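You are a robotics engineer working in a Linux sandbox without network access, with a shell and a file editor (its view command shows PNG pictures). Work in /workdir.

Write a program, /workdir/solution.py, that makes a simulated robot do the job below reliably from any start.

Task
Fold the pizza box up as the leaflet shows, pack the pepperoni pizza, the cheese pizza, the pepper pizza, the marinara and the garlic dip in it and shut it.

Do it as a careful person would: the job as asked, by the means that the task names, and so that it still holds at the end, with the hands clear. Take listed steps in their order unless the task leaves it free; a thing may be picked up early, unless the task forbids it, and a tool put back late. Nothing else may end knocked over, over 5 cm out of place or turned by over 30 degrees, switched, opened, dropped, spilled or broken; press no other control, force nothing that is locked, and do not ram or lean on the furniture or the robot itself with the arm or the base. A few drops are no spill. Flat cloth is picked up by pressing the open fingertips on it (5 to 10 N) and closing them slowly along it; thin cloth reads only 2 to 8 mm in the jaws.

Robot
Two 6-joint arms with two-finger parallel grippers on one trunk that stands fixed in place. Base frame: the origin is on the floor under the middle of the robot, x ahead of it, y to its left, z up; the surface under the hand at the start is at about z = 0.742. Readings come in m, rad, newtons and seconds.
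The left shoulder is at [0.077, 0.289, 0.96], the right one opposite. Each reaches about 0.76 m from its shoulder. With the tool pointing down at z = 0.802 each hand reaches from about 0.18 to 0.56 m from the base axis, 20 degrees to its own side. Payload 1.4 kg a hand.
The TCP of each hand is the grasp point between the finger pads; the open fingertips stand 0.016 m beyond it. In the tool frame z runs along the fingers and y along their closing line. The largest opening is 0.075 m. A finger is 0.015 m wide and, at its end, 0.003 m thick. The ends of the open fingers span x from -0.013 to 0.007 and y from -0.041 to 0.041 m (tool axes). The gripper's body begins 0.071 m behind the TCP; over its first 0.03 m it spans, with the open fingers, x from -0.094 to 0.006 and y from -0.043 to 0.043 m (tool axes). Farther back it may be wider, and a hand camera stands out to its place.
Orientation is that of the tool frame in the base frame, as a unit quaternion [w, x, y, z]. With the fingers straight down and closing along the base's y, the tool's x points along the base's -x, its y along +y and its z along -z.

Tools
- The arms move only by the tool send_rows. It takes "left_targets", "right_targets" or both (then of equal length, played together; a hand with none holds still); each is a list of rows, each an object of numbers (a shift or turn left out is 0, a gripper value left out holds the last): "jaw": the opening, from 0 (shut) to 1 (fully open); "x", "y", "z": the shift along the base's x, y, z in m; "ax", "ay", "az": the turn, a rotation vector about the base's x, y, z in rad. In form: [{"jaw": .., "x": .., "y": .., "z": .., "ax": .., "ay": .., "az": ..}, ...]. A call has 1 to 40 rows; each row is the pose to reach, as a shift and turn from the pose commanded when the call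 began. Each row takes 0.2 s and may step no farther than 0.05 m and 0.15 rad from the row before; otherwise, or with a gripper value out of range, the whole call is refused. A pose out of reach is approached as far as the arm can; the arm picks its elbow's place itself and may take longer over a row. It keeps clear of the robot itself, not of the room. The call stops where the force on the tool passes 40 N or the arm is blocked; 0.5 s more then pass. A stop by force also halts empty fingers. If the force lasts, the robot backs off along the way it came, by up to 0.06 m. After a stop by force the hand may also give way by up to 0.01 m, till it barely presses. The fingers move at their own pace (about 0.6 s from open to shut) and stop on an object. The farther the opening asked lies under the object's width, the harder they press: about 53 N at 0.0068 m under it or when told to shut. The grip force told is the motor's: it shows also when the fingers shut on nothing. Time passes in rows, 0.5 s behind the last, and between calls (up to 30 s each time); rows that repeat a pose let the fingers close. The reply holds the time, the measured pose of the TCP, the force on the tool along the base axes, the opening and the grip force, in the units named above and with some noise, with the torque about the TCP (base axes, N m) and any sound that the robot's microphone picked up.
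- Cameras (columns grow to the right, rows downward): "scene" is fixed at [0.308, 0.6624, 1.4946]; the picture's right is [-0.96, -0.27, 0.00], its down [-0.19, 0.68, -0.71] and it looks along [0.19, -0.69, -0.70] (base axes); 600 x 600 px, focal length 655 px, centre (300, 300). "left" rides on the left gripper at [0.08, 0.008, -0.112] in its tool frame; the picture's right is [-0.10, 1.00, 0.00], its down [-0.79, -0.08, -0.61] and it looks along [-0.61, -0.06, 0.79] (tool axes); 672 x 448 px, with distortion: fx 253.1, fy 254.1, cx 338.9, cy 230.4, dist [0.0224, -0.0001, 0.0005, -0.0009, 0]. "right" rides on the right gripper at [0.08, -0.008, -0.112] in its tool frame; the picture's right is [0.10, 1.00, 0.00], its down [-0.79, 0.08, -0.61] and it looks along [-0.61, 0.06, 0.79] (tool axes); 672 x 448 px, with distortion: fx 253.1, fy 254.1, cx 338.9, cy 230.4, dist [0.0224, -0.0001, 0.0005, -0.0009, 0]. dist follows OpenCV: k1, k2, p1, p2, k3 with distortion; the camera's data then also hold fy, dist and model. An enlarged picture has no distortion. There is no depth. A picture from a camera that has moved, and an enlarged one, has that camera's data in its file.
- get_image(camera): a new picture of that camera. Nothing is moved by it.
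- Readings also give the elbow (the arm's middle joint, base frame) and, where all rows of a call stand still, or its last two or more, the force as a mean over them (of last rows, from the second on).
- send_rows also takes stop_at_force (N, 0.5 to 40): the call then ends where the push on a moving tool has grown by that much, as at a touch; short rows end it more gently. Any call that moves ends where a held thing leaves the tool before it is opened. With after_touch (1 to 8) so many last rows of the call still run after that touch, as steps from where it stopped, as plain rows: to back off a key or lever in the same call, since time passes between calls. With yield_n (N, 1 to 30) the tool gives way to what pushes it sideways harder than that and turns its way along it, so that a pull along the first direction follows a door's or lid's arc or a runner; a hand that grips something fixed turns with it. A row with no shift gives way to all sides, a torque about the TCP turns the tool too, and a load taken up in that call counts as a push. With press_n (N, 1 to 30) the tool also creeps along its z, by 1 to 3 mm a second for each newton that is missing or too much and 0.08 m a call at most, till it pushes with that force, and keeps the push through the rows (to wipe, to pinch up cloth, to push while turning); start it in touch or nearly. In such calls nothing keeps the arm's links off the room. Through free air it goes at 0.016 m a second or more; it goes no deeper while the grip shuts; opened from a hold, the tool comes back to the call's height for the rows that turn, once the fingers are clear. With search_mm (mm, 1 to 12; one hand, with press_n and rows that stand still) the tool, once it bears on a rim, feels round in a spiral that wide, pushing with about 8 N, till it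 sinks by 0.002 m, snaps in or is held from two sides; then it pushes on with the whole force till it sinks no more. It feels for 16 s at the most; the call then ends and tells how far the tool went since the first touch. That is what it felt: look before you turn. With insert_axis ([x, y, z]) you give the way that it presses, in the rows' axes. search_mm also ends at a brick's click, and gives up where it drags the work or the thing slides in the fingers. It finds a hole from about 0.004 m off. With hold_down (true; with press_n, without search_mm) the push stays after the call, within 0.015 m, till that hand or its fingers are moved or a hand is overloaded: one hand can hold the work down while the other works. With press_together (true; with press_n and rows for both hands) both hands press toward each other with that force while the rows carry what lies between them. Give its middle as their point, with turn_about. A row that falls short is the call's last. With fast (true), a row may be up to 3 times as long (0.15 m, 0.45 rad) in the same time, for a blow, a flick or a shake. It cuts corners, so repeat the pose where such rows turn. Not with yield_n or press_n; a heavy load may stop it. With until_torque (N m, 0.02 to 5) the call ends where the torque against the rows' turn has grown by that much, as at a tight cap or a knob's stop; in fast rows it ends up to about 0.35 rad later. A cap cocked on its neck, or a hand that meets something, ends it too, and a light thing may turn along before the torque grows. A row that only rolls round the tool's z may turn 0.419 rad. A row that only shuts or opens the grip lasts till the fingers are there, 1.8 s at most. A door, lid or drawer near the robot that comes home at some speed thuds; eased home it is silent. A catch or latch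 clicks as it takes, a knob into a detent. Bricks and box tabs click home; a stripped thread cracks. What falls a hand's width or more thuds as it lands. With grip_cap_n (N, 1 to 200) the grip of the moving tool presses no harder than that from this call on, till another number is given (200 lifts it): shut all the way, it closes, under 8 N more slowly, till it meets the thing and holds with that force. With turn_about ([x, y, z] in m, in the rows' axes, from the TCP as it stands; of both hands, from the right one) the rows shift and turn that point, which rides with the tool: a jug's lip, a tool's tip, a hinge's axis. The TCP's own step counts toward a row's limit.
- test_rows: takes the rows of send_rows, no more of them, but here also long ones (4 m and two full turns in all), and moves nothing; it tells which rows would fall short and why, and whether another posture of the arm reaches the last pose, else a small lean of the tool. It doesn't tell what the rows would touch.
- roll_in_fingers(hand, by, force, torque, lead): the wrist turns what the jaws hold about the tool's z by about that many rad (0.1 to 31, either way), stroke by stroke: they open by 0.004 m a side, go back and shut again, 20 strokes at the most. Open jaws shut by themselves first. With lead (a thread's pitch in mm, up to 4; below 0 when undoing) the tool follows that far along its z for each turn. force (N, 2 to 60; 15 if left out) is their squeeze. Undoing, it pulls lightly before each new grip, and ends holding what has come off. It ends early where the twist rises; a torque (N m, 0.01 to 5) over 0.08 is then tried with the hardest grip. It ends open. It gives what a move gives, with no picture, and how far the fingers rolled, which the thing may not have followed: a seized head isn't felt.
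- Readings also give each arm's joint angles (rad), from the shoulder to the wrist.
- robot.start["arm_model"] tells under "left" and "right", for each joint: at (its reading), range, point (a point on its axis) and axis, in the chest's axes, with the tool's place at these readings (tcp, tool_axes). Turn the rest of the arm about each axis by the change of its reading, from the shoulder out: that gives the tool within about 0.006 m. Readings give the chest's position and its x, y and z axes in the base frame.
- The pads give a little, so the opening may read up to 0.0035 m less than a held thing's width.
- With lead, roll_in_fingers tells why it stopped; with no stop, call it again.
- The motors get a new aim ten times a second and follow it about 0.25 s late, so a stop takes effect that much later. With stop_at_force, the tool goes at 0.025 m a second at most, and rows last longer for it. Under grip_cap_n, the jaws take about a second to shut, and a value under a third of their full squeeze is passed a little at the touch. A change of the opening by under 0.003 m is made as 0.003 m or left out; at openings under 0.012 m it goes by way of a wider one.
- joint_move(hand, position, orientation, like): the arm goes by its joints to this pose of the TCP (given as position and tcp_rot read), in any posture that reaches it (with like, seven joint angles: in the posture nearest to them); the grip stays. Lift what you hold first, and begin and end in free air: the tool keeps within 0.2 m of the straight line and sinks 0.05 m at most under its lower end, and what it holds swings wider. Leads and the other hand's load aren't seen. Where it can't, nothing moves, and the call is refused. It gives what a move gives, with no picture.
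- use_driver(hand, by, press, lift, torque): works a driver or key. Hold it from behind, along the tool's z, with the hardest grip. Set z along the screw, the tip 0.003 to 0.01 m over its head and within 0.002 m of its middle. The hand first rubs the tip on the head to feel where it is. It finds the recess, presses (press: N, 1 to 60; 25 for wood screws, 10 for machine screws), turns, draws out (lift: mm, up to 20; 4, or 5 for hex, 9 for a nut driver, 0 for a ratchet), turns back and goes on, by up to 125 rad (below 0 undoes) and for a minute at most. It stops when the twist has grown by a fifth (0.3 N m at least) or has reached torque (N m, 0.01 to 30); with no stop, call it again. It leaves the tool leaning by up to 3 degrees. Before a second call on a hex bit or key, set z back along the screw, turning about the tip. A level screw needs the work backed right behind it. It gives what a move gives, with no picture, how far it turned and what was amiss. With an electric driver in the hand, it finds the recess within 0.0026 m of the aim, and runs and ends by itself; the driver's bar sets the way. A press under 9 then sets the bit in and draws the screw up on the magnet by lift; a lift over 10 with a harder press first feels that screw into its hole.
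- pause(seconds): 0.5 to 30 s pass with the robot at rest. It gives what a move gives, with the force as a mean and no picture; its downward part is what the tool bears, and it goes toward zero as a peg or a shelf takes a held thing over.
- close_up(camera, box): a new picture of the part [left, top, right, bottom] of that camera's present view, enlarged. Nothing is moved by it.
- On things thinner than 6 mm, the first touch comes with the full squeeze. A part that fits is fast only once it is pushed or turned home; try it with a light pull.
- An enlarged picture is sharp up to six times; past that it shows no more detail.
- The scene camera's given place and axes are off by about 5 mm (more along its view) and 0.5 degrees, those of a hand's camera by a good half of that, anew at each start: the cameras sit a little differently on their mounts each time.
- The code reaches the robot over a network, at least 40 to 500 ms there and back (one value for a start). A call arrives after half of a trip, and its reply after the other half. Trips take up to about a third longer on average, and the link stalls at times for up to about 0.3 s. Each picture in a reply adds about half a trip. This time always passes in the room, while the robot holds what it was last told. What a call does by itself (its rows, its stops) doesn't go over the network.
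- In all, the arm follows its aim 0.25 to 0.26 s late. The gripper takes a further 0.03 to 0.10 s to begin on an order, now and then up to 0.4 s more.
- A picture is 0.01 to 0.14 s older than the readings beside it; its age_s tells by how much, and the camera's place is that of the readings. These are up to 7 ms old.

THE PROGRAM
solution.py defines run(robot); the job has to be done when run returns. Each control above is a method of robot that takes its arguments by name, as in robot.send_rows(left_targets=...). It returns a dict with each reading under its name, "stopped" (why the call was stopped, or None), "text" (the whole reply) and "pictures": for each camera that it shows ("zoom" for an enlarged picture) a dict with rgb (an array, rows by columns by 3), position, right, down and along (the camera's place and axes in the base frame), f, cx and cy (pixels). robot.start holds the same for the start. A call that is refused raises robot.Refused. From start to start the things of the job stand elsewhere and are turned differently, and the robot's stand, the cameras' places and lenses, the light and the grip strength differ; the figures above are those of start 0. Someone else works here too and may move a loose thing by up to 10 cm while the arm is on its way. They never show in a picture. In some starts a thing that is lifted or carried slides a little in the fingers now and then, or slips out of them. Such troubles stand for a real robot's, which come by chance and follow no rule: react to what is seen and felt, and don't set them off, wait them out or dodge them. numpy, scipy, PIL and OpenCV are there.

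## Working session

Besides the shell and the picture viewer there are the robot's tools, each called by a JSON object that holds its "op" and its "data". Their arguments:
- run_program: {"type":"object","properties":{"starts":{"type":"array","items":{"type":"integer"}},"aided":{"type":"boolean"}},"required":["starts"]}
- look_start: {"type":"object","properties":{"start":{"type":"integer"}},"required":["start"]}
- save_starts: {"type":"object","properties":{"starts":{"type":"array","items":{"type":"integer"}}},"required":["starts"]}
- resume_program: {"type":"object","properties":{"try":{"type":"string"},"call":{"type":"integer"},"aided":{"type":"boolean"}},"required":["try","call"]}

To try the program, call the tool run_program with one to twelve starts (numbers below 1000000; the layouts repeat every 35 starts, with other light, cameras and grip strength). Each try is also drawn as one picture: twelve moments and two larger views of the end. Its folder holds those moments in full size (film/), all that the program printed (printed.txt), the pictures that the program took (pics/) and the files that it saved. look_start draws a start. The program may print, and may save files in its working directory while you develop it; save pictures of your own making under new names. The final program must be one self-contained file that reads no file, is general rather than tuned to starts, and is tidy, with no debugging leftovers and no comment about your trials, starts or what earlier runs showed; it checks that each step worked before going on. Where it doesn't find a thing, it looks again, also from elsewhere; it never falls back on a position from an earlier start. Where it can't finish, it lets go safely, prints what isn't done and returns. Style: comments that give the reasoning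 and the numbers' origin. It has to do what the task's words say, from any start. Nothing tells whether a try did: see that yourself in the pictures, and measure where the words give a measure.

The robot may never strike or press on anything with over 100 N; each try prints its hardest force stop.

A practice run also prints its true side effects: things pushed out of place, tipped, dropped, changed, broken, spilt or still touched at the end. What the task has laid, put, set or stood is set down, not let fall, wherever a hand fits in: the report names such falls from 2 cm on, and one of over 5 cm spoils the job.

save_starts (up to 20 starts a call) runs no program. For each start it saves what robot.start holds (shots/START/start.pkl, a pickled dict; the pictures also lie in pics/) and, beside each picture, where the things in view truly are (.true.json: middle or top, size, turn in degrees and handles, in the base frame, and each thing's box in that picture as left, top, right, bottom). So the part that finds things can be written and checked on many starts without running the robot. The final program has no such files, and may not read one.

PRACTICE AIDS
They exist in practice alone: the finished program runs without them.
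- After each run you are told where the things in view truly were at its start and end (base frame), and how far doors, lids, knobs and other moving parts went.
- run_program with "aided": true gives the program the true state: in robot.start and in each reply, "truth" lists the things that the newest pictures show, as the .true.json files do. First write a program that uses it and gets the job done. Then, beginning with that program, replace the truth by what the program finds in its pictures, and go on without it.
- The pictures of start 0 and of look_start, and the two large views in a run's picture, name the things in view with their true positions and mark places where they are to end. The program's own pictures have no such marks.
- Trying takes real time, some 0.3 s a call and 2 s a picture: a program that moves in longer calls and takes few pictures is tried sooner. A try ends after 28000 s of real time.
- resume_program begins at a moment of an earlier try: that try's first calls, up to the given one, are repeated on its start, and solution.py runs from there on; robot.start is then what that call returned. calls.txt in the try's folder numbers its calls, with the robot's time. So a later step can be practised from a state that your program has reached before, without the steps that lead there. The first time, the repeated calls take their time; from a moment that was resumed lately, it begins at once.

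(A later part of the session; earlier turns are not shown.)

{"op": "run_program", "data": {"starts": [160,165,152,154,162,180,181,182,184,32,33,34]}}

```text
start 160: the program ran to its end; ended at 3263 s after 931 calls; force stops 1, the hardest at 41 N; side effects: none; picture: runs/102_start160/film.png
truly, at the start (base frame, m): pizza box middle [0.262, -0.199, 0.74], turned -111.0 degrees; pepperoni pizza middle [0.561, 0.005, 0.756], turned -94.0 degrees; pizza box inside top [0.264, -0.2, 0.741], turned -111.0 degrees; cheese pizza middle [0.487, 0.012, 0.756], turned -92.0 degrees; pepper pizza middle [0.413, 0.018, 0.756], turned -95.0 degrees; marinara middle [0.345, 0.064, 0.757], turned -95.0 degrees; garlic dip middle [0.338, -0.016, 0.757], turned -95.0 degrees; orange t-shirt middle [0.37, 0.267, 0.765], its own corners (two of the hem, then the upper outer ends) [[0.388, 0.21, 0.744], [0.344, 0.24, 0.74], [0.405, 0.274, 0.739], [0.225, 0.279, 0.745]], the middle of its top edge [0.336, 0.31, 0.74], 20% lying open; wooden serving board middle [0.446, 0.015, 0.742], turned -95.0 degrees; pizza box back wall middle [0.356, -0.236, 0.74], turned to -0.0 degrees (shut 90.0, open 0.0); pizza box left front ear middle [0.208, -0.054, 0.74], turned to -0.0 degrees (shut 90.0, open 0.0); pizza box left side middle [0.304, -0.091, 0.74], turned to 0.0 degrees (shut 90.0, open 0.0); pizza box right back ear middle [0.314, -0.344, 0.74], turned to 0.0 degrees (shut 90.0, open 0.0); pizza box right side middle [0.22, -0.307, 0.74], turned to 0.0 degrees (shut 90.0, open 0.0); yo-yo middle [0.567, 0.135, 0.754], turned -95.0 degrees; pizza box left back ear middle [0.398, -0.127, 0.74], turned to 0.0 degrees (shut 90.0, open 0.0)
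truly, at the end (base frame, m): pizza box middle [0.354, -0.228, 0.74], turned -69.0 degrees; pepperoni pizza middle [0.363, -0.172, 0.751], turned -159.0 degrees; pizza box inside top [0.356, -0.228, 0.741], turned -69.0 degrees; cheese pizza middle [0.385, -0.22, 0.751], turned -159.0 degrees; pepper pizza middle [0.4, -0.269, 0.751], turned -159.0 degrees; marinara middle [0.333, -0.278, 0.752], turned -24.0 degrees; garlic dip middle [0.306, -0.204, 0.752], turned -24.0 degrees; pizza box right side middle [0.387, -0.313, 0.764], turned to 90.7 degrees (shut 90.0, open 0.0); pizza box right lid wing middle [0.39, -0.307, 0.767], turned to 92.6 degrees (shut 90.0, open 0.0); pizza box wall top middle [0.286, -0.254, 0.789], turned to 87.6 degrees (shut 90.0, open 0.0); orange t-shirt middle [0.37, 0.267, 0.765], its own corners (two of the hem, then the upper outer ends) [[0.388, 0.21, 0.744], [0.344, 0.24, 0.74], [0.405, 0.274, 0.739], [0.225, 0.279, 0.745]], the middle of its top edge [0.336, 0.31, 0.74], 20% lying open; folded orange t-shirt middle [0.277, -0.495, 0.769], turned -94.0 degrees; pizza box inner wall middle [0.289, -0.253, 0.765], turned to 91.5 degrees (shut 90.0, open 0.0); pizza box front wall middle [0.283, -0.256, 0.764], turned to 89.4 degrees (shut 90.0, open 0.0); pizza box lid flap middle [0.294, -0.251, 0.762], turned to 84.7 degrees (shut 90.0, open 0.0); pizza box lid middle [0.361, -0.226, 0.785], turned to 95.0 degrees (shut 90.0, open 0.0)
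truly, parts that move: pizza box back wall turns from 90 (shut) to 0 (open) degrees: -0 at the start, -1.3 to 90.5 on the way, 87.6 at the end; pizza box left front ear turns from 90 (shut) to 0 (open) degrees: -0 at the start, -35.7 to 140.9 on the way, 89.6 at the end; pizza box left side turns from 90 (shut) to 0 (open) degrees: 0 at the start, 0 to 150.1 on the way, 89.7 at the end; pizza box right back ear turns from 90 (shut) to 0 (open) degrees: 0 at the start, -35.2 to 146.3 on the way, 89.5 at the end; pizza box right side turns from 90 (shut) to 0 (open) degrees: 0 at the start, 0 to 149.9 on the way, 90.7 at the end; pizza box left back ear turns from 90 (shut) to 0 (open) degrees: 0 at the start, -36.2 to 146.8 on the way, 89.4 at the end; pizza box right lid wing turns from 90 (shut) to 0 (open) degrees: 0 at the start, 0 to 161 on the way, 92.6 at the end; pizza box lid turns from 90 (shut) to 0 (open) degrees: 0 at the start, -0.6 to 95 on the way, 95 at the end
Trouble when trying to raise the back wall and the lid: stopped in row 4 (right hand): the force on the tool passed its limit at 41 N (the readings are from after the stop); the commanded pose is now the measured one

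start 165: the program ran to its end; ended at 2915 s after 853 calls; force stops 0; side effects: none; picture: runs/102_start165/film.png
truly, at the start (base frame, m): pizza box middle [0.305, -0.141, 0.733], turned -87.0 degrees; pepperoni pizza middle [0.556, 0.114, 0.749], turned -84.0 degrees; pizza box inside top [0.307, -0.141, 0.734], turned -87.0 degrees; cheese pizza middle [0.482, 0.107, 0.749], turned -82.0 degrees; pepper pizza middle [0.408, 0.1, 0.749], turned -85.0 degrees; marinara middle [0.333, 0.133, 0.75], turned -84.0 degrees; garlic dip middle [0.341, 0.053, 0.75], turned -84.0 degrees; wooden serving board middle [0.441, 0.103, 0.735], turned -84.0 degrees; orange t-shirt middle [0.321, 0.337, 0.758], its own corners (two of the hem, then the upper outer ends) [[0.349, 0.285, 0.737], [0.3, 0.306, 0.733], [0.353, 0.35, 0.733], [0.176, 0.322, 0.739]], the middle of its top edge [0.279, 0.373, 0.733], 20% lying open; yo-yo middle [0.538, 0.243, 0.747], turned -84.0 degrees; pizza box left side middle [0.298, -0.025, 0.733], turned to 0.0 degrees (shut 90.0, open 0.0); pizza box left back ear middle [0.399, -0.02, 0.733], turned to 0.0 degrees (shut 90.0, open 0.0); pizza box left front ear middle [0.196, -0.032, 0.733], turned to -0.0 degrees (shut 90.0, open 0.0); pizza box front wall middle [0.204, -0.147, 0.733], turned to -0.0 degrees (shut 90.0, open 0.0); pizza box wall top middle [0.176, -0.149, 0.733], turned to -0.0 degrees (shut 90.0, open 0.0); pizza box inner wall middle [0.149, -0.151, 0.733], turned to -0.0 degrees (shut 90.0, open 0.0)
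truly, at the end (base frame, m): pizza box middle [0.352, -0.133, 0.733], turned -66.0 degrees; pepperoni pizza middle [0.359, -0.08, 0.744], turned 25.0 degrees; pizza box inside top [0.354, -0.133, 0.734], turned -66.0 degrees; cheese pizza middle [0.382, -0.127, 0.744], turned 24.0 degrees; pepper pizza middle [0.402, -0.174, 0.744], turned -157.0 degrees; marinara middle [0.333, -0.179, 0.745], turned -6.0 degrees; garlic dip middle [0.302, -0.111, 0.745], turned 34.0 degrees; orange t-shirt middle [0.321, 0.337, 0.758], its own corners (two of the hem, then the upper outer ends) [[0.349, 0.285, 0.737], [0.3, 0.306, 0.733], [0.353, 0.35, 0.733], [0.176, 0.322, 0.739]], the middle of its top edge [0.279, 0.373, 0.733], 20% lying open; folded orange t-shirt middle [0.369, -0.43, 0.763], turned -83.0 degrees; folded orange t-shirt middle [0.367, -0.438, 0.742], turned -86.0 degrees; pizza box right side middle [0.39, -0.217, 0.758], turned to 89.6 degrees (shut 90.0, open 0.0); pizza box right lid wing middle [0.392, -0.21, 0.761], turned to 93.7 degrees (shut 90.0, open 0.0); pizza box wall top middle [0.285, -0.163, 0.782], turned to 86.9 degrees (shut 90.0, open 0.0); crayons middle [0.518, 0.347, 0.741], turned -78.0 degrees; pizza box front wall middle [0.282, -0.165, 0.758], turned to 89.4 degrees (shut 90.0, open 0.0); pizza box inner wall middle [0.289, -0.162, 0.758], turned to 92.2 degrees (shut 90.0, open 0.0)
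truly, parts that move: pizza box left side turns from 90 (shut) to 0 (open) degrees: 0 at the start, 0 to 152.9 on the way, 89.6 at the end; pizza box left back ear turns from 90 (shut) to 0 (open) degrees: 0 at the start, -47.7 to 151.7 on the way, 89.5 at the end; pizza box left front ear turns from 90 (shut) to 0 (open) degrees: -0 at the start, -47.3 to 137.4 on the way, 89.6 at the end; pizza box front wall turns from 90 (shut) to 0 (open) degrees: -0 at the start, -0.6 to 90.7 on the way, 89.4 at the end; pizza box wall top turns from 90 (shut) to 0 (open) degrees: -0 at the start, -0.3 to 88.9 on the way, 86.9 at the end; pizza box inner wall turns from 90 (shut) to 0 (open) degrees: -0 at the start, -0 to 154.9 on the way, 92.2 at the end; pizza box right side turns from 90 (shut) to 0 (open) degrees: 0 at the start, 0 to 148.8 on the way, 89.6 at the end; pizza box right back ear turns from 90 (shut) to 0 (open) degrees: 0 at the start, -31.1 to 154.2 on the way, 88.7 at the end
Trouble when trying to pack the garlic dip: the garlic dip isn't in the left hand
Trouble when trying to pack the garlic dip: the garlic dip isn't in the left hand

start 152: the program ran to its end; ended at 2905 s after 844 calls; force stops 0; side effects: none; picture: runs/102_start152/film.png
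truly, at the start (base frame, m): pizza box middle [0.35, -0.038, 0.735], turned -97.0 degrees; pepperoni pizza middle [0.585, 0.218, 0.751], turned -84.0 degrees; pizza box inside top [0.351, -0.038, 0.736], turned -97.0 degrees; cheese pizza middle [0.511, 0.211, 0.751], turned -82.0 degrees; pepper pizza middle [0.437, 0.204, 0.751], turned -85.0 degrees; marinara middle [0.362, 0.237, 0.752], turned -85.0 degrees; garlic dip middle [0.369, 0.157, 0.752], turned -85.0 degrees; orange t-shirt middle [0.35, 0.442, 0.76], its own corners (two of the hem, then the upper outer ends) [[0.378, 0.389, 0.739], [0.329, 0.41, 0.735], [0.383, 0.454, 0.734], [0.205, 0.426, 0.741]], the middle of its top edge [0.308, 0.478, 0.735], 20% lying open; pizza box front wall middle [0.249, -0.025, 0.735], turned to -0.0 degrees (shut 90.0, open 0.0); pizza box right side middle [0.336, -0.153, 0.735], turned to 0.0 degrees (shut 90.0, open 0.0); pizza box wall top middle [0.221, -0.022, 0.735], turned to -0.0 degrees (shut 90.0, open 0.0); pizza box right front ear middle [0.234, -0.14, 0.735], turned to -0.0 degrees (shut 90.0, open 0.0); pizza box back wall middle [0.45, -0.05, 0.735], turned to -0.0 degrees (shut 90.0, open 0.0); pizza box inner wall middle [0.194, -0.018, 0.735], turned to -0.0 degrees (shut 90.0, open 0.0); pizza box left side middle [0.364, 0.078, 0.735], turned to 0.0 degrees (shut 90.0, open 0.0); pizza box right back ear middle [0.436, -0.165, 0.735], turned to 0.0 degrees (shut 90.0, open 0.0)
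truly, at the end (base frame, m): pizza box middle [0.357, -0.046, 0.735], turned -89.0 degrees; pizza box inside top [0.359, -0.046, 0.736], turned -89.0 degrees; orange t-shirt middle [0.35, 0.442, 0.76], its own corners (two of the hem, then the upper outer ends) [[0.378, 0.389, 0.739], [0.329, 0.41, 0.735], [0.383, 0.454, 0.734], [0.205, 0.426, 0.741]], the middle of its top edge [0.308, 0.478, 0.735], 20% lying open; folded orange t-shirt middle [0.397, -0.325, 0.764], turned -83.0 degrees; folded orange t-shirt middle [0.395, -0.333, 0.744], turned -86.0 degrees; wooden serving board middle [0.47, 0.207, 0.737], turned -85.0 degrees; crayons middle [0.547, 0.451, 0.743], turned -79.0 degrees; yo-yo middle [0.567, 0.347, 0.749], turned -85.0 degrees; pizza box right side middle [0.358, -0.137, 0.76], turned to 90.2 degrees (shut 90.0, open 0.0); pizza box right lid wing middle [0.363, -0.131, 0.763], turned to 93.6 degrees (shut 90.0, open 0.0); pizza box right front ear middle [0.284, -0.109, 0.759], turned to 89.6 degrees (shut 90.0, open 0.0); prize tray middle [0.614, -0.296, 0.748], turned -85.0 degrees; pizza box wall top middle [0.283, -0.047, 0.784], turned to 86.2 degrees (shut 90.0, open 0.0); pizza box lid middle [0.364, -0.045, 0.782], turned to 93.8 degrees (shut 90.0, open 0.0); pizza box left side middle [0.356, 0.046, 0.76], turned to 89.5 degrees (shut 90.0, open 0.0); pizza box left lid wing middle [0.36, 0.04, 0.763], turned to 93.9 degrees (shut 90.0, open 0.0)
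truly, parts that move: pizza box front wall turns from 90 (shut) to 0 (open) degrees: -0 at the start, -0.1 to 90.7 on the way, 89.4 at the end; pizza box right side turns from 90 (shut) to 0 (open) degrees: 0 at the start, 0 to 149.2 on the way, 90.2 at the end; pizza box wall top turns from 90 (shut) to 0 (open) degrees: -0 at the start, -0.3 to 88.2 on the way, 86.2 at the end; pizza box right front ear turns from 90 (shut) to 0 (open) degrees: -0 at the start, -32 to 140.5 on the way, 89.6 at the end; pizza box back wall turns from 90 (shut) to 0 (open) degrees: -0 at the start, -3.3 to 90.5 on the way, 87.5 at the end; pizza box inner wall turns from 90 (shut) to 0 (open) degrees: -0 at the start, -0 to 154.9 on the way, 92.9 at the end; pizza box left side turns from 90 (shut) to 0 (open) degrees: 0 at the start, 0 to 150.5 on the way, 89.5 at the end; pizza box right back ear turns from 90 (shut) to 0 (open) degrees: 0 at the start, -32.5 to 152 on the way, 89.4 at the end

start 154: the program ran to its end; ended at 2570 s after 785 calls; force stops 0; side effects: none; picture: runs/102_start154/film.png
truly, at the start (base frame, m): pizza box middle [0.374, -0.145, 0.735], turned -76.0 degrees; pepperoni pizza middle [0.571, 0.135, 0.751], turned -86.0 degrees; pizza box inside top [0.376, -0.145, 0.736], turned -76.0 degrees; cheese pizza middle [0.497, 0.131, 0.751], turned -85.0 degrees; pepper pizza middle [0.423, 0.128, 0.751], turned -88.0 degrees; marinara middle [0.349, 0.164, 0.752], turned -87.0 degrees; garlic dip middle [0.353, 0.084, 0.752], turned -87.0 degrees; pizza box left side middle [0.347, -0.032, 0.735], turned to 0.0 degrees (shut 90.0, open 0.0); pizza box left front ear middle [0.247, -0.057, 0.735], turned to -0.0 degrees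 (shut 90.0, open 0.0); pizza box front wall middle [0.276, -0.17, 0.735], turned to -0.0 degrees (shut 90.0, open 0.0); pizza box wall top middle [0.249, -0.176, 0.735], turned to -0.0 degrees (shut 90.0, open 0.0); pizza box inner wall middle [0.222, -0.183, 0.735], turned to 0.0 degrees (shut 90.0, open 0.0); pizza box left back ear middle [0.445, -0.009, 0.735], turned to 0.0 degrees (shut 90.0, open 0.0); pizza box back wall middle [0.473, -0.121, 0.735], turned to -0.0 degrees (shut 90.0, open 0.0); pizza box right side middle [0.402, -0.258, 0.735], turned to 0.0 degrees (shut 90.0, open 0.0); pizza box right front ear middle [0.303, -0.282, 0.735], turned to -0.0 degrees (shut 90.0, open 0.0)
truly, at the end (base frame, m): pizza box middle [0.346, -0.134, 0.735], turned -76.0 degrees; pizza box inside top [0.348, -0.134, 0.736], turned -76.0 degrees; orange t-shirt middle [0.348, 0.369, 0.76], its own corners (two of the hem, then the upper outer ends) [[0.373, 0.315, 0.739], [0.325, 0.339, 0.735], [0.381, 0.38, 0.735], [0.202, 0.361, 0.741]], the middle of its top edge [0.308, 0.407, 0.735], 20% lying open; folded orange t-shirt middle [0.357, -0.407, 0.765], turned -83.0 degrees; folded orange t-shirt middle [0.359, -0.413, 0.744], turned -86.0 degrees; pizza box right side middle [0.369, -0.223, 0.76], turned to 89.4 degrees (shut 90.0, open 0.0); pizza box right lid wing middle [0.371, -0.216, 0.764], turned to 93.3 degrees (shut 90.0, open 0.0); pizza box right front ear middle [0.29, -0.212, 0.76], turned to 89.6 degrees (shut 90.0, open 0.0); pizza box wall top middle [0.275, -0.152, 0.784], turned to 87.4 degrees (shut 90.0, open 0.0); crayons middle [0.545, 0.369, 0.743], turned -81.0 degrees; pizza box lid flap middle [0.283, -0.15, 0.761], turned to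 86.0 degrees (shut 90.0, open 0.0); pizza box lid middle [0.353, -0.132, 0.782], turned to 93.7 degrees (shut 90.0, open 0.0); pizza box inner wall middle [0.279, -0.151, 0.76], turned to 91.7 degrees (shut 90.0, open 0.0); pizza box front wall middle [0.272, -0.153, 0.76], turned to 89.4 degrees (shut 90.0, open 0.0); prize tray middle [0.575, -0.381, 0.748], turned -87.0 degrees; yo-yo middle [0.56, 0.264, 0.749], turned -87.0 degrees
truly, parts that move: pizza box left side turns from 90 (shut) to 0 (open) degrees: 0 at the start, 0 to 151.7 on the way, 89.5 at the end; pizza box left front ear turns from 90 (shut) to 0 (open) degrees: -0 at the start, -42.6 to 137.6 on the way, 89.6 at the end; pizza box front wall turns from 90 (shut) to 0 (open) degrees: -0 at the start, -0.9 to 90.7 on the way, 89.4 at the end; pizza box wall top turns from 90 (shut) to 0 (open) degrees: -0 at the start, -0 to 89.4 on the way, 87.4 at the end; pizza box inner wall turns from 90 (shut) to 0 (open) degrees: 0 at the start, 0 to 155 on the way, 91.7 at the end; pizza box left back ear turns from 90 (shut) to 0 (open) degrees: 0 at the start, -43.1 to 151.7 on the way, 89.4 at the end; pizza box back wall turns from 90 (shut) to 0 (open) degrees: -0 at the start, -5.6 to 90.5 on the way, 87.5 at the end; pizza box right side turns from 90 (shut) to 0 (open) degrees: 0 at the start, 0 to 148 on the way, 89.4 at the end

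start 162: the program ran to its end; ended at 2658 s after 771 calls; force stops 0; side effects: none; picture: runs/102_start162/film.png
truly, at the start (base frame, m): pizza box middle [0.295, -0.128, 0.733], turned -99.0 degrees; pepperoni pizza middle [0.523, 0.13, 0.749], turned -86.0 degrees; pizza box inside top [0.297, -0.128, 0.734], turned -99.0 degrees; cheese pizza middle [0.449, 0.126, 0.749], turned -84.0 degrees; pepper pizza middle [0.375, 0.122, 0.749], turned -87.0 degrees; marinara middle [0.301, 0.158, 0.75], turned -87.0 degrees; garlic dip middle [0.306, 0.078, 0.75], turned -87.0 degrees; pizza box back wall middle [0.395, -0.144, 0.733], turned to -0.0 degrees (shut 90.0, open 0.0); pizza box left side middle [0.314, -0.013, 0.733], turned to 0.0 degrees (shut 90.0, open 0.0); pizza box front wall middle [0.196, -0.112, 0.733], turned to -0.0 degrees (shut 90.0, open 0.0); pizza box left back ear middle [0.414, -0.03, 0.733], turned to 0.0 degrees (shut 90.0, open 0.0); pizza box right side middle [0.277, -0.243, 0.733], turned to 0.0 degrees (shut 90.0, open 0.0); pizza box wall top middle [0.168, -0.107, 0.733], turned to -0.0 degrees (shut 90.0, open 0.0); pizza box left front ear middle [0.213, 0.003, 0.733], turned to -0.0 degrees (shut 90.0, open 0.0); wooden serving board middle [0.408, 0.124, 0.735], turned -87.0 degrees; pizza box right back ear middle [0.376, -0.259, 0.733], turned to 0.0 degrees (shut 90.0, open 0.0)
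truly, at the end (base frame, m): pizza box middle [0.355, -0.138, 0.733], turned -67.0 degrees; pizza box inside top [0.356, -0.138, 0.734], turned -67.0 degrees; folded orange t-shirt middle [0.348, -0.411, 0.762], turned -86.0 degrees; orange t-shirt middle [0.315, 0.363, 0.758], its own corners (two of the hem, then the upper outer ends) [[0.343, 0.31, 0.737], [0.294, 0.332, 0.733], [0.348, 0.375, 0.732], [0.17, 0.35, 0.738]], the middle of its top edge [0.274, 0.399, 0.733], 20% lying open; folded orange t-shirt middle [0.348, -0.419, 0.741], turned -88.0 degrees; pizza box right side middle [0.39, -0.222, 0.757], turned to 90.2 degrees (shut 90.0, open 0.0); pizza box right lid wing middle [0.393, -0.215, 0.76], turned to 93.9 degrees (shut 90.0, open 0.0); crayons middle [0.513, 0.37, 0.741], turned -79.0 degrees; pizza box wall top middle [0.287, -0.167, 0.782], turned to 87.5 degrees (shut 90.0, open 0.0); pizza box front wall middle [0.284, -0.168, 0.757], turned to 89.4 degrees (shut 90.0, open 0.0); pizza box inner wall middle [0.29, -0.166, 0.758], turned to 91.6 degrees (shut 90.0, open 0.0); pizza box lid flap middle [0.295, -0.164, 0.755], turned to 84.7 degrees (shut 90.0, open 0.0); pizza box lid middle [0.361, -0.136, 0.778], turned to 95.0 degrees (shut 90.0, open 0.0); yo-yo middle [0.531, 0.266, 0.747], turned -85.0 degrees; prize tray middle [0.572, -0.383, 0.746], turned -83.0 degrees; wooden serving board middle [0.408, 0.124, 0.735], turned -87.0 degrees
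truly, parts that move: pizza box back wall turns from 90 (shut) to 0 (open) degrees: -0 at the start, -1.3 to 90.5 on the way, 87.6 at the end; pizza box left side turns from 90 (shut) to 0 (open) degrees: 0 at the start, 0 to 153.7 on the way, 89.7 at the end; pizza box front wall turns from 90 (shut) to 0 (open) degrees: -0 at the start, -0.3 to 90.7 on the way, 89.4 at the end; pizza box left back ear turns from 90 (shut) to 0 (open) degrees: 0 at the start, -50.6 to 152.4 on the way, 89.4 at the end; pizza box right side turns from 90 (shut) to 0 (open) degrees: 0 at the start, 0 to 150.3 on the way, 90.2 at the end; pizza box wall top turns from 90 (shut) to 0 (open) degrees: -0 at the start, -0.3 to 89.6 on the way, 87.5 at the end; pizza box left front ear turns from 90 (shut) to 0 (open) degrees: -0 at the start, -50.2 to 137.7 on the way, 89.6 at the end; pizza box right back ear turns from 90 (shut) to 0 (open) degrees: 0 at the start, -37.5 to 154.5 on the way, 89.5 at the end

start 180: the program ran to its end; ended at 2747 s after 769 calls; force stops 0; side effects: none; picture: runs/102_start180/film.png
truly, at the start (base frame, m): pizza box middle [0.381, -0.106, 0.746], turned -77.0 degrees; pepperoni pizza middle [0.661, 0.173, 0.762], turned -87.0 degrees; pizza box inside top [0.383, -0.105, 0.747], turned -77.0 degrees; cheese pizza middle [0.587, 0.17, 0.762], turned -85.0 degrees; pepper pizza middle [0.513, 0.168, 0.762], turned -88.0 degrees; marinara middle [0.44, 0.206, 0.763], turned -88.0 degrees; garlic dip middle [0.443, 0.126, 0.763], turned -88.0 degrees; pizza box front wall middle [0.282, -0.129, 0.746], turned to -0.0 degrees (shut 90.0, open 0.0); pizza box wall top middle [0.255, -0.136, 0.746], turned to -0.0 degrees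 (shut 90.0, open 0.0); pizza box inner wall middle [0.229, -0.142, 0.746], turned to -0.0 degrees (shut 90.0, open 0.0); pizza box left front ear middle [0.254, -0.017, 0.746], turned to -0.0 degrees (shut 90.0, open 0.0); pizza box left side middle [0.354, 0.007, 0.746], turned to 0.0 degrees (shut 90.0, open 0.0); pizza box right front ear middle [0.308, -0.243, 0.746], turned to -0.0 degrees (shut 90.0, open 0.0); pizza box right side middle [0.408, -0.219, 0.746], turned to 0.0 degrees (shut 90.0, open 0.0); pizza box back wall middle [0.479, -0.082, 0.746], turned to -0.0 degrees (shut 90.0, open 0.0); pizza box left back ear middle [0.452, 0.03, 0.746], turned to 0.0 degrees (shut 90.0, open 0.0)
truly, at the end (base frame, m): pizza box middle [0.354, -0.099, 0.746], turned -77.0 degrees; pepperoni pizza middle [0.372, -0.044, 0.757], turned 12.0 degrees; pizza box inside top [0.356, -0.099, 0.747], turned -77.0 degrees; cheese pizza middle [0.387, -0.099, 0.757], turned 13.0 degrees; pepper pizza middle [0.395, -0.149, 0.757], turned 11.0 degrees; marinara middle [0.327, -0.147, 0.758], turned 14.0 degrees; garlic dip middle [0.309, -0.067, 0.758], turned 13.0 degrees; folded orange t-shirt middle [0.439, -0.36, 0.776], turned -86.0 degrees; orange t-shirt middle [0.442, 0.41, 0.771], its own corners (two of the hem, then the upper outer ends) [[0.466, 0.356, 0.75], [0.419, 0.38, 0.746], [0.475, 0.421, 0.746], [0.296, 0.405, 0.752]], the middle of its top edge [0.402, 0.449, 0.746], 20% lying open; folded orange t-shirt middle [0.438, -0.367, 0.755], turned -88.0 degrees; pizza box right side middle [0.374, -0.188, 0.771], turned to 89.4 degrees (shut 90.0, open 0.0); pizza box right lid wing middle [0.377, -0.182, 0.776], turned to 92.9 degrees (shut 90.0, open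 0.0); pizza box right front ear middle [0.296, -0.176, 0.771], turned to 89.6 degrees (shut 90.0, open 0.0); pizza box wall top middle [0.283, -0.115, 0.795], turned to 83.6 degrees (shut 90.0, open 0.0); pizza box lid flap middle [0.291, -0.113, 0.774], turned to 86.6 degrees (shut 90.0, open 0.0); pizza box inner wall middle [0.286, -0.114, 0.772], turned to 95.5 degrees (shut 90.0, open 0.0)
truly, parts that move: pizza box front wall turns from 90 (shut) to 0 (open) degrees: -0 at the start, -1.2 to 90.7 on the way, 89.4 at the end; pizza box wall top turns from 90 (shut) to 0 (open) degrees: -0 at the start, -0.3 to 85.7 on the way, 83.6 at the end; pizza box inner wall turns from 90 (shut) to 0 (open) degrees: -0 at the start, -0 to 155 on the way, 95.5 at the end; pizza box left front ear turns from 90 (shut) to 0 (open) degrees: -0 at the start, -45.1 to 137.5 on the way, 89.6 at the end; pizza box left side turns from 90 (shut) to 0 (open) degrees: 0 at the start, 0 to 152.3 on the way, 89.3 at the end; pizza box right front ear turns from 90 (shut) to 0 (open) degrees: -0 at the start, -33.8 to 140.1 on the way, 89.6 at the end; pizza box right side turns from 90 (shut) to 0 (open) degrees: 0 at the start, 0 to 149.6 on the way, 89.4 at the end; pizza box back wall turns from 90 (shut) to 0 (open) degrees: -0 at the start, -5.9 to 90.5 on the way, 87.5 at the end

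start 181: the program ran to its end; ended at 2680 s after 808 calls; force stops 0; side effects: none; picture: runs/102_start181/film.png
truly, at the start (base frame, m): pizza box middle [0.375, -0.102, 0.743], turned -97.0 degrees; pepperoni pizza middle [0.534, 0.157, 0.759], turned -84.0 degrees; pizza box inside top [0.377, -0.103, 0.745], turned -97.0 degrees; cheese pizza middle [0.46, 0.15, 0.759], turned -82.0 degrees; pepper pizza middle [0.387, 0.144, 0.759], turned -85.0 degrees; marinara middle [0.312, 0.177, 0.76], turned -85.0 degrees; garlic dip middle [0.318, 0.098, 0.76], turned -85.0 degrees; pizza box front wall middle [0.274, -0.09, 0.743], turned to -0.0 degrees (shut 90.0, open 0.0); pizza box wall top middle [0.247, -0.087, 0.743], turned to -0.0 degrees (shut 90.0, open 0.0); pizza box inner wall middle [0.219, -0.083, 0.743], turned to 0.0 degrees (shut 90.0, open 0.0); pizza box left side middle [0.389, 0.013, 0.743], turned to 0.0 degrees (shut 90.0, open 0.0); pizza box left front ear middle [0.287, 0.025, 0.743], turned to -0.0 degrees (shut 90.0, open 0.0); pizza box right side middle [0.361, -0.218, 0.743], turned to 0.0 degrees (shut 90.0, open 0.0); pizza box right front ear middle [0.259, -0.205, 0.743], turned to -0.0 degrees (shut 90.0, open 0.0); pizza box back wall middle [0.475, -0.115, 0.743], turned to -0.0 degrees (shut 90.0, open 0.0); pizza box left back ear middle [0.489, 0.001, 0.743], turned to 0.0 degrees (shut 90.0, open 0.0)
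truly, at the end (base frame, m): pizza box middle [0.36, -0.109, 0.743], turned -67.0 degrees; folded orange t-shirt middle [0.328, -0.386, 0.773], turned -89.0 degrees; orange t-shirt middle [0.316, 0.389, 0.768], its own corners (two of the hem, then the upper outer ends) [[0.342, 0.335, 0.747], [0.294, 0.358, 0.743], [0.349, 0.4, 0.743], [0.171, 0.38, 0.749]], the middle of its top edge [0.276, 0.427, 0.743], 20% lying open; folded orange t-shirt middle [0.326, -0.397, 0.752], turned -91.0 degrees; pizza box right side middle [0.396, -0.193, 0.768], turned to 89.2 degrees (shut 90.0, open 0.0); pizza box right lid wing middle [0.397, -0.186, 0.774], turned to 94.2 degrees (shut 90.0, open 0.0); crayons middle [0.513, 0.39, 0.752], turned -81.0 degrees; prize tray middle [0.546, -0.374, 0.757], turned -93.0 degrees; yo-yo middle [0.529, 0.285, 0.758], turned -87.0 degrees; pizza box wall top middle [0.292, -0.138, 0.792], turned to 85.0 degrees (shut 90.0, open 0.0); pizza box lid flap middle [0.3, -0.135, 0.772], turned to 87.2 degrees (shut 90.0, open 0.0); pizza box front wall middle [0.289, -0.139, 0.768], turned to 89.4 degrees (shut 90.0, open 0.0); pizza box inner wall middle [0.296, -0.137, 0.769], turned to 94.1 degrees (shut 90.0, open 0.0); pizza box lid middle [0.366, -0.106, 0.792], turned to 92.5 degrees (shut 90.0, open 0.0); wooden serving board middle [0.42, 0.147, 0.746], turned -85.0 degrees; pizza box back wall middle [0.431, -0.078, 0.768], turned to 87.4 degrees (shut 90.0, open 0.0)
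truly, parts that move: pizza box front wall turns from 90 (shut) to 0 (open) degrees: -0 at the start, -6.4 to 90.7 on the way, 89.4 at the end; pizza box wall top turns from 90 (shut) to 0 (open) degrees: -0 at the start, -0.4 to 87 on the way, 85 at the end; pizza box inner wall turns from 90 (shut) to 0 (open) degrees: 0 at the start, 0 to 154.9 on the way, 94.1 at the end; pizza box left side turns from 90 (shut) to 0 (open) degrees: 0 at the start, 0 to 148 on the way, 89.2 at the end; pizza box left front ear turns from 90 (shut) to 0 (open) degrees: -0 at the start, -27.8 to 138.8 on the way, 89.6 at the end; pizza box right side turns from 90 (shut) to 0 (open) degrees: 0 at the start, 0 to 149.2 on the way, 89.2 at the end; pizza box right front ear turns from 90 (shut) to 0 (open) degrees: -0 at the start, -32.6 to 139.9 on the way, 89.6 at the end; pizza box back wall turns from 90 (shut) to 0 (open) degrees: -0 at the start, -1.7 to 90.5 on the way, 87.4 at the end

start 182: the program ran to its end; ended at 2765 s after 792 calls; force stops 0; side effects: none; picture: runs/102_start182/film.png
truly, at the start (base frame, m): pizza box middle [0.356, -0.136, 0.751], turned -105.0 degrees; pepperoni pizza middle [0.659, 0.075, 0.767], turned -93.0 degrees; pizza box inside top [0.358, -0.137, 0.752], turned -105.0 degrees; cheese pizza middle [0.586, 0.08, 0.767], turned -91.0 degrees; pepper pizza middle [0.512, 0.086, 0.767], turned -94.0 degrees; marinara middle [0.443, 0.131, 0.768], turned -94.0 degrees; garlic dip middle [0.437, 0.051, 0.768], turned -94.0 degrees; pizza box left front ear middle [0.289, 0.003, 0.751], turned to -0.0 degrees (shut 90.0, open 0.0); pizza box front wall middle [0.259, -0.109, 0.751], turned to -0.0 degrees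 (shut 90.0, open 0.0); pizza box wall top middle [0.232, -0.102, 0.751], turned to -0.0 degrees (shut 90.0, open 0.0); pizza box inner wall middle [0.206, -0.095, 0.751], turned to -0.0 degrees (shut 90.0, open 0.0); pizza box left side middle [0.387, -0.024, 0.751], turned to 0.0 degrees (shut 90.0, open 0.0); pizza box right front ear middle [0.227, -0.221, 0.751], turned to -0.0 degrees (shut 90.0, open 0.0); pizza box right side middle [0.325, -0.248, 0.751], turned to 0.0 degrees (shut 90.0, open 0.0); wooden serving board middle [0.545, 0.083, 0.753], turned -94.0 degrees; orange t-shirt middle [0.473, 0.335, 0.776], its own corners (two of the hem, then the upper outer ends) [[0.491, 0.278, 0.755], [0.447, 0.308, 0.751], [0.507, 0.341, 0.751], [0.327, 0.346, 0.757]], the middle of its top edge [0.438, 0.378, 0.751], 20% lying open
truly, at the end (base frame, m): pizza box middle [0.336, -0.141, 0.751], turned -78.0 degrees; folded orange t-shirt middle [0.379, -0.428, 0.781], turned -94.0 degrees; folded orange t-shirt middle [0.376, -0.435, 0.76], turned -96.0 degrees; pizza box right side middle [0.356, -0.231, 0.776], turned to 89.2 degrees (shut 90.0, open 0.0); pizza box right lid wing middle [0.359, -0.225, 0.781], turned to 93.0 degrees (shut 90.0, open 0.0); orange t-shirt middle [0.473, 0.335, 0.776], its own corners (two of the hem, then the upper outer ends) [[0.491, 0.278, 0.755], [0.447, 0.308, 0.751], [0.507, 0.341, 0.751], [0.327, 0.346, 0.757]], the middle of its top edge [0.438, 0.378, 0.751], 20% lying open; pizza box right front ear middle [0.278, -0.218, 0.776], turned to 89.6 degrees (shut 90.0, open 0.0); pizza box wall top middle [0.265, -0.157, 0.8], turned to 87.5 degrees (shut 90.0, open 0.0); pizza box lid flap middle [0.273, -0.155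, 0.78], turned to 87.0 degrees (shut 90.0, open 0.0); pizza box lid middle [0.343, -0.14, 0.8], turned to 92.7 degrees (shut 90.0, open 0.0); pizza box inner wall middle [0.268, -0.156, 0.776], turned to 91.7 degrees (shut 90.0, open 0.0); pizza box front wall middle [0.261, -0.158, 0.776], turned to 89.4 degrees (shut 90.0, open 0.0); pizza box back wall middle [0.412, -0.125, 0.776], turned to 87.4 degrees (shut 90.0, open 0.0); prize tray middle [0.598, -0.439, 0.764], turned -95.0 degrees; pizza box left lid wing middle [0.322, -0.056, 0.781], turned to 91.4 degrees (shut 90.0, open 0.0); pizza box left side middle [0.317, -0.052, 0.776], turned to 89.2 degrees (shut 90.0, open 0.0)
truly, parts that move: pizza box left front ear turns from 90 (shut) to 0 (open) degrees: -0 at the start, -51.3 to 140.5 on the way, 89.6 at the end; pizza box front wall turns from 90 (shut) to 0 (open) degrees: -0 at the start, -3.6 to 90.6 on the way, 89.4 at the end; pizza box wall top turns from 90 (shut) to 0 (open) degrees: -0 at the start, -0.4 to 89.5 on the way, 87.5 at the end; pizza box inner wall turns from 90 (shut) to 0 (open) degrees: -0 at the start, -0 to 155 on the way, 91.7 at the end; pizza box left side turns from 90 (shut) to 0 (open) degrees: 0 at the start, 0 to 154.1 on the way, 89.2 at the end; pizza box right front ear turns from 90 (shut) to 0 (open) degrees: -0 at the start, -40.8 to 139.7 on the way, 89.6 at the end; pizza box right side turns from 90 (shut) to 0 (open) degrees: 0 at the start, 0 to 151.2 on the way, 89.2 at the end; pizza box right back ear turns from 90 (shut) to 0 (open) degrees: 0 at the start, -41.3 to 154.6 on the way, 89.4 at the end

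start 184: the program ran to its end; ended at 2908 s after 769 calls; force stops 0; side effects: none; picture: runs/102_start184/film.png
truly, at the start (base frame, m): pizza box middle [0.425, -0.095, 0.741], turned -97.0 degrees; pepperoni pizza middle [0.621, 0.171, 0.757], turned -84.0 degrees; pizza box inside top [0.426, -0.095, 0.743], turned -97.0 degrees; cheese pizza middle [0.547, 0.163, 0.757], turned -82.0 degrees; pepper pizza middle [0.474, 0.156, 0.757], turned -85.0 degrees; marinara middle [0.398, 0.189, 0.758], turned -84.0 degrees; garlic dip middle [0.406, 0.109, 0.758], turned -84.0 degrees; pizza box front wall middle [0.324, -0.083, 0.741], turned to -0.0 degrees (shut 90.0, open 0.0); pizza box wall top middle [0.296, -0.08, 0.741], turned to -0.0 degrees (shut 90.0, open 0.0); pizza box inner wall middle [0.269, -0.077, 0.741], turned to 0.0 degrees (shut 90.0, open 0.0); pizza box left front ear middle [0.336, 0.032, 0.741], turned to -0.0 degrees (shut 90.0, open 0.0); pizza box right front ear middle [0.309, -0.199, 0.741], turned to -0.0 degrees (shut 90.0, open 0.0); orange t-shirt middle [0.386, 0.393, 0.766], its own corners (two of the hem, then the upper outer ends) [[0.414, 0.34, 0.745], [0.365, 0.362, 0.741], [0.418, 0.406, 0.741], [0.241, 0.377, 0.747]], the middle of its top edge [0.344, 0.429, 0.741], 20% lying open; pizza box left side middle [0.438, 0.02, 0.741], turned to 0.0 degrees (shut 90.0, open 0.0); pizza box right side middle [0.411, -0.211, 0.741], turned to 0.0 degrees (shut 90.0, open 0.0); wooden serving board middle [0.507, 0.159, 0.744], turned -84.0 degrees
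truly, at the end (base frame, m): pizza box middle [0.345, -0.107, 0.741], turned -80.0 degrees; pizza box inside top [0.346, -0.107, 0.743], turned -80.0 degrees; marinara middle [0.315, -0.155, 0.753], turned 17.0 degrees; orange t-shirt middle [0.386, 0.393, 0.766], its own corners (two of the hem, then the upper outer ends) [[0.414, 0.34, 0.745], [0.365, 0.362, 0.741], [0.418, 0.406, 0.741], [0.241, 0.377, 0.747]], the middle of its top edge [0.344, 0.429, 0.741], 20% lying open; folded orange t-shirt middle [0.435, -0.374, 0.771], turned -83.0 degrees; folded orange t-shirt middle [0.433, -0.382, 0.75], turned -86.0 degrees; pizza box right side middle [0.361, -0.198, 0.766], turned to 89.2 degrees (shut 90.0, open 0.0); pizza box right lid wing middle [0.364, -0.191, 0.771], turned to 93.2 degrees (shut 90.0, open 0.0); pizza box right front ear middle [0.284, -0.182, 0.766], turned to 89.6 degrees (shut 90.0, open 0.0); pizza box wall top middle [0.272, -0.121, 0.79], turned to 86.3 degrees (shut 90.0, open 0.0); pizza box lid middle [0.352, -0.106, 0.79], turned to 92.6 degrees (shut 90.0, open 0.0); pizza box lid flap middle [0.28, -0.119, 0.77], turned to 87.0 degrees (shut 90.0, open 0.0); pizza box inner wall middle [0.276, -0.12, 0.767], turned to 92.8 degrees (shut 90.0, open 0.0); pizza box front wall middle [0.269, -0.121, 0.766], turned to 89.4 degrees (shut 90.0, open 0.0); crayons middle [0.583, 0.403, 0.75], turned -78.0 degrees; yo-yo middle [0.603, 0.299, 0.756], turned -84.0 degrees
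truly, parts that move: pizza box front wall turns from 90 (shut) to 0 (open) degrees: -0 at the start, -0.2 to 90.7 on the way, 89.4 at the end; pizza box wall top turns from 90 (shut) to 0 (open) degrees: -0 at the start, -0.4 to 88.4 on the way, 86.3 at the end; pizza box inner wall turns from 90 (shut) to 0 (open) degrees: 0 at the start, 0 to 154.9 on the way, 92.8 at the end; pizza box left front ear turns from 90 (shut) to 0 (open) degrees: -0 at the start, -46.1 to 137.6 on the way, 89.6 at the end; pizza box right front ear turns from 90 (shut) to 0 (open) degrees: -0 at the start, -17.1 to 139.8 on the way, 89.6 at the end; pizza box left side turns from 90 (shut) to 0 (open) degrees: 0 at the start, 0 to 152.6 on the way, 89.2 at the end; pizza box right side turns from 90 (shut) to 0 (open) degrees: 0 at the start, 0 to 143.7 on the way, 89.2 at the end; pizza box right back ear turns from 90 (shut) to 0 (open) degrees: 0 at the start, -17.4 to 153.5 on the way, 90.1 at the end
Trouble when trying to fold the left side up: a path is out of the right arm's reach
Trouble when trying to fold the lid's front flap: a path is out of the right arm's reach

start 32: the program ran to its end; ended at 3128 s after 934 calls; force stops 1, the hardest at 40 N; side effects: none; picture: runs/102_start32/film.png
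truly, at the start (base frame, m): pizza box middle [0.401, -0.225, 0.749], turned -100.0 degrees; pepperoni pizza middle [0.63, -0.004, 0.764], turned -95.0 degrees; pizza box inside top [0.403, -0.226, 0.75], turned -100.0 degrees; cheese pizza middle [0.556, 0.003, 0.764], turned -93.0 degrees; pepper pizza middle [0.482, 0.011, 0.764], turned -96.0 degrees; marinara middle [0.415, 0.058, 0.766], turned -96.0 degrees; garlic dip middle [0.407, -0.021, 0.766], turned -96.0 degrees; pizza box front wall middle [0.301, -0.208, 0.749], turned to -0.0 degrees (shut 90.0, open 0.0); pizza box wall top middle [0.274, -0.203, 0.749], turned to -0.0 degrees (shut 90.0, open 0.0); pizza box inner wall middle [0.247, -0.199, 0.749], turned to 0.0 degrees (shut 90.0, open 0.0); pizza box left front ear middle [0.32, -0.094, 0.749], turned to -0.0 degrees (shut 90.0, open 0.0); pizza box right front ear middle [0.28, -0.322, 0.749], turned to -0.0 degrees (shut 90.0, open 0.0); pizza box left side middle [0.421, -0.111, 0.749], turned to 0.0 degrees (shut 90.0, open 0.0); pizza box right side middle [0.381, -0.34, 0.749], turned to 0.0 degrees (shut 90.0, open 0.0); pizza box back wall middle [0.501, -0.243, 0.749], turned to -0.0 degrees (shut 90.0, open 0.0); pizza box left back ear middle [0.52, -0.128, 0.749], turned to 0.0 degrees (shut 90.0, open 0.0)
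truly, at the end (base frame, m): pizza box middle [0.351, -0.213, 0.749], turned -68.0 degrees; pizza box right lid wing middle [0.386, -0.292, 0.779], turned to 93.0 degrees (shut 90.0, open 0.0); pizza box right side middle [0.385, -0.299, 0.773], turned to 89.3 degrees (shut 90.0, open 0.0); pizza box wall top middle [0.282, -0.24, 0.798], turned to 85.7 degrees (shut 90.0, open 0.0); folded orange t-shirt middle [0.379, -0.496, 0.778], turned -95.0 degrees; pizza box lid flap middle [0.29, -0.237, 0.777], turned to 86.9 degrees (shut 90.0, open 0.0); pizza box inner wall middle [0.286, -0.239, 0.774], turned to 93.4 degrees (shut 90.0, open 0.0); pizza box front wall middle [0.279, -0.242, 0.773], turned to 89.4 degrees (shut 90.0, open 0.0); folded orange t-shirt middle [0.376, -0.503, 0.757], turned -98.0 degrees; pizza box lid middle [0.357, -0.211, 0.797], turned to 92.7 degrees (shut 90.0, open 0.0); pizza box right back ear middle [0.443, -0.246, 0.773], turned to 89.4 degrees (shut 90.0, open 0.0); orange t-shirt middle [0.489, 0.265, 0.774], its own corners (two of the hem, then the upper outer ends) [[0.506, 0.207, 0.753], [0.462, 0.238, 0.749], [0.523, 0.27, 0.748], [0.344, 0.279, 0.754]], the middle of its top edge [0.455, 0.308, 0.749], 20% lying open; pizza box back wall middle [0.423, -0.185, 0.773], turned to 87.4 degrees (shut 90.0, open 0.0); pizza box left lid wing middle [0.322, -0.131, 0.779], turned to 91.3 degrees (shut 90.0, open 0.0); pizza box left side middle [0.317, -0.128, 0.773], turned to 89.3 degrees (shut 90.0, open 0.0); prize tray middle [0.598, -0.511, 0.762], turned -96.0 degrees
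truly, parts that move: pizza box front wall turns from 90 (shut) to 0 (open) degrees: -0 at the start, -4 to 90.7 on the way, 89.4 at the end; pizza box wall top turns from 90 (shut) to 0 (open) degrees: -0 at the start, -0.4 to 88.1 on the way, 85.7 at the end; pizza box inner wall turns from 90 (shut) to 0 (open) degrees: 0 at the start, 0 to 154.7 on the way, 93.4 at the end; pizza box left front ear turns from 90 (shut) to 0 (open) degrees: -0 at the start, -47.9 to 140.4 on the way, 89.6 at the end; pizza box right front ear turns from 90 (shut) to 0 (open) degrees: -0 at the start, -40.9 to 140 on the way, 89.6 at the end; pizza box left side turns from 90 (shut) to 0 (open) degrees: 0 at the start, 0 to 153.1 on the way, 89.3 at the end; pizza box right side turns from 90 (shut) to 0 (open) degrees: 0 at the start, 0 to 151.2 on the way, 89.3 at the end; pizza box back wall turns from 90 (shut) to 0 (open) degrees: -0 at the start, -1.3 to 90.5 on the way, 87.4 at the end
Trouble when trying to fold the lid's front flap: stopped in row 1 (right hand): the force on the tool passed its limit at 40 N (the readings are from after the stop); the commanded pose is now the measured one

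start 33: the program ran to its end; ended at 2770 s after 782 calls; force stops 0; side effects: none; picture: runs/102_start33/film.png
truly, at the start (base frame, m): pizza box middle [0.389, -0.05, 0.744], turned -98.0 degrees; pepperoni pizza middle [0.684, 0.202, 0.76], turned -91.0 degrees; pizza box inside top [0.391, -0.051, 0.745], turned -98.0 degrees; cheese pizza middle [0.61, 0.204, 0.76], turned -89.0 degrees; pepper pizza middle [0.536, 0.206, 0.76], turned -92.0 degrees; marinara middle [0.465, 0.249, 0.761], turned -92.0 degrees; garlic dip middle [0.463, 0.169, 0.761], turned -92.0 degrees; pizza box front wall middle [0.289, -0.037, 0.744], turned to -0.0 degrees (shut 90.0, open 0.0); pizza box wall top middle [0.261, -0.033, 0.744], turned to -0.0 degrees (shut 90.0, open 0.0); pizza box inner wall middle [0.234, -0.03, 0.744], turned to -0.0 degrees (shut 90.0, open 0.0); pizza box right front ear middle [0.273, -0.152, 0.744], turned to -0.0 degrees (shut 90.0, open 0.0); pizza box right side middle [0.374, -0.166, 0.744], turned to 0.0 degrees (shut 90.0, open 0.0); pizza box left front ear middle [0.303, 0.078, 0.744], turned to -0.0 degrees (shut 90.0, open 0.0); pizza box left side middle [0.405, 0.065, 0.744], turned to 0.0 degrees (shut 90.0, open 0.0); pizza box back wall middle [0.49, -0.064, 0.744], turned to -0.0 degrees (shut 90.0, open 0.0); pizza box right back ear middle [0.474, -0.179, 0.744], turned to 0.0 degrees (shut 90.0, open 0.0)
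truly, at the end (base frame, m): pizza box middle [0.353, -0.045, 0.744], turned -86.0 degrees; pepperoni pizza middle [0.379, 0.007, 0.755], turned 4.0 degrees; cheese pizza middle [0.377, -0.05, 0.755], turned 3.0 degrees; pepper pizza middle [0.385, -0.104, 0.755], turned 4.0 degrees; marinara middle [0.318, -0.091, 0.756], turned 3.0 degrees; garlic dip middle [0.314, -0.007, 0.756], turned 1.0 degrees; folded orange t-shirt middle [0.429, -0.314, 0.774], turned -91.0 degrees; folded orange t-shirt middle [0.426, -0.322, 0.753], turned -93.0 degrees; orange t-shirt middle [0.48, 0.453, 0.769], its own corners (two of the hem, then the upper outer ends) [[0.501, 0.397, 0.748], [0.455, 0.424, 0.744], [0.514, 0.461, 0.744], [0.334, 0.456, 0.75]], the middle of its top edge [0.443, 0.494, 0.744], 20% lying open; pizza box right side middle [0.359, -0.136, 0.769], turned to 89.3 degrees (shut 90.0, open 0.0); pizza box right lid wing middle [0.363, -0.13, 0.774], turned to 94.4 degrees (shut 90.0, open 0.0); pizza box right front ear middle [0.284, -0.112, 0.769], turned to 89.6 degrees (shut 90.0, open 0.0); wooden serving board middle [0.569, 0.205, 0.746], turned -92.0 degrees; pizza box wall top middle [0.28, -0.05, 0.794], turned to 81.6 degrees (shut 90.0, open 0.0); pizza box lid middle [0.36, -0.044, 0.793], turned to 92.8 degrees (shut 90.0, open 0.0); pizza box lid flap middle [0.288, -0.049, 0.772], turned to 86.8 degrees (shut 90.0, open 0.0)
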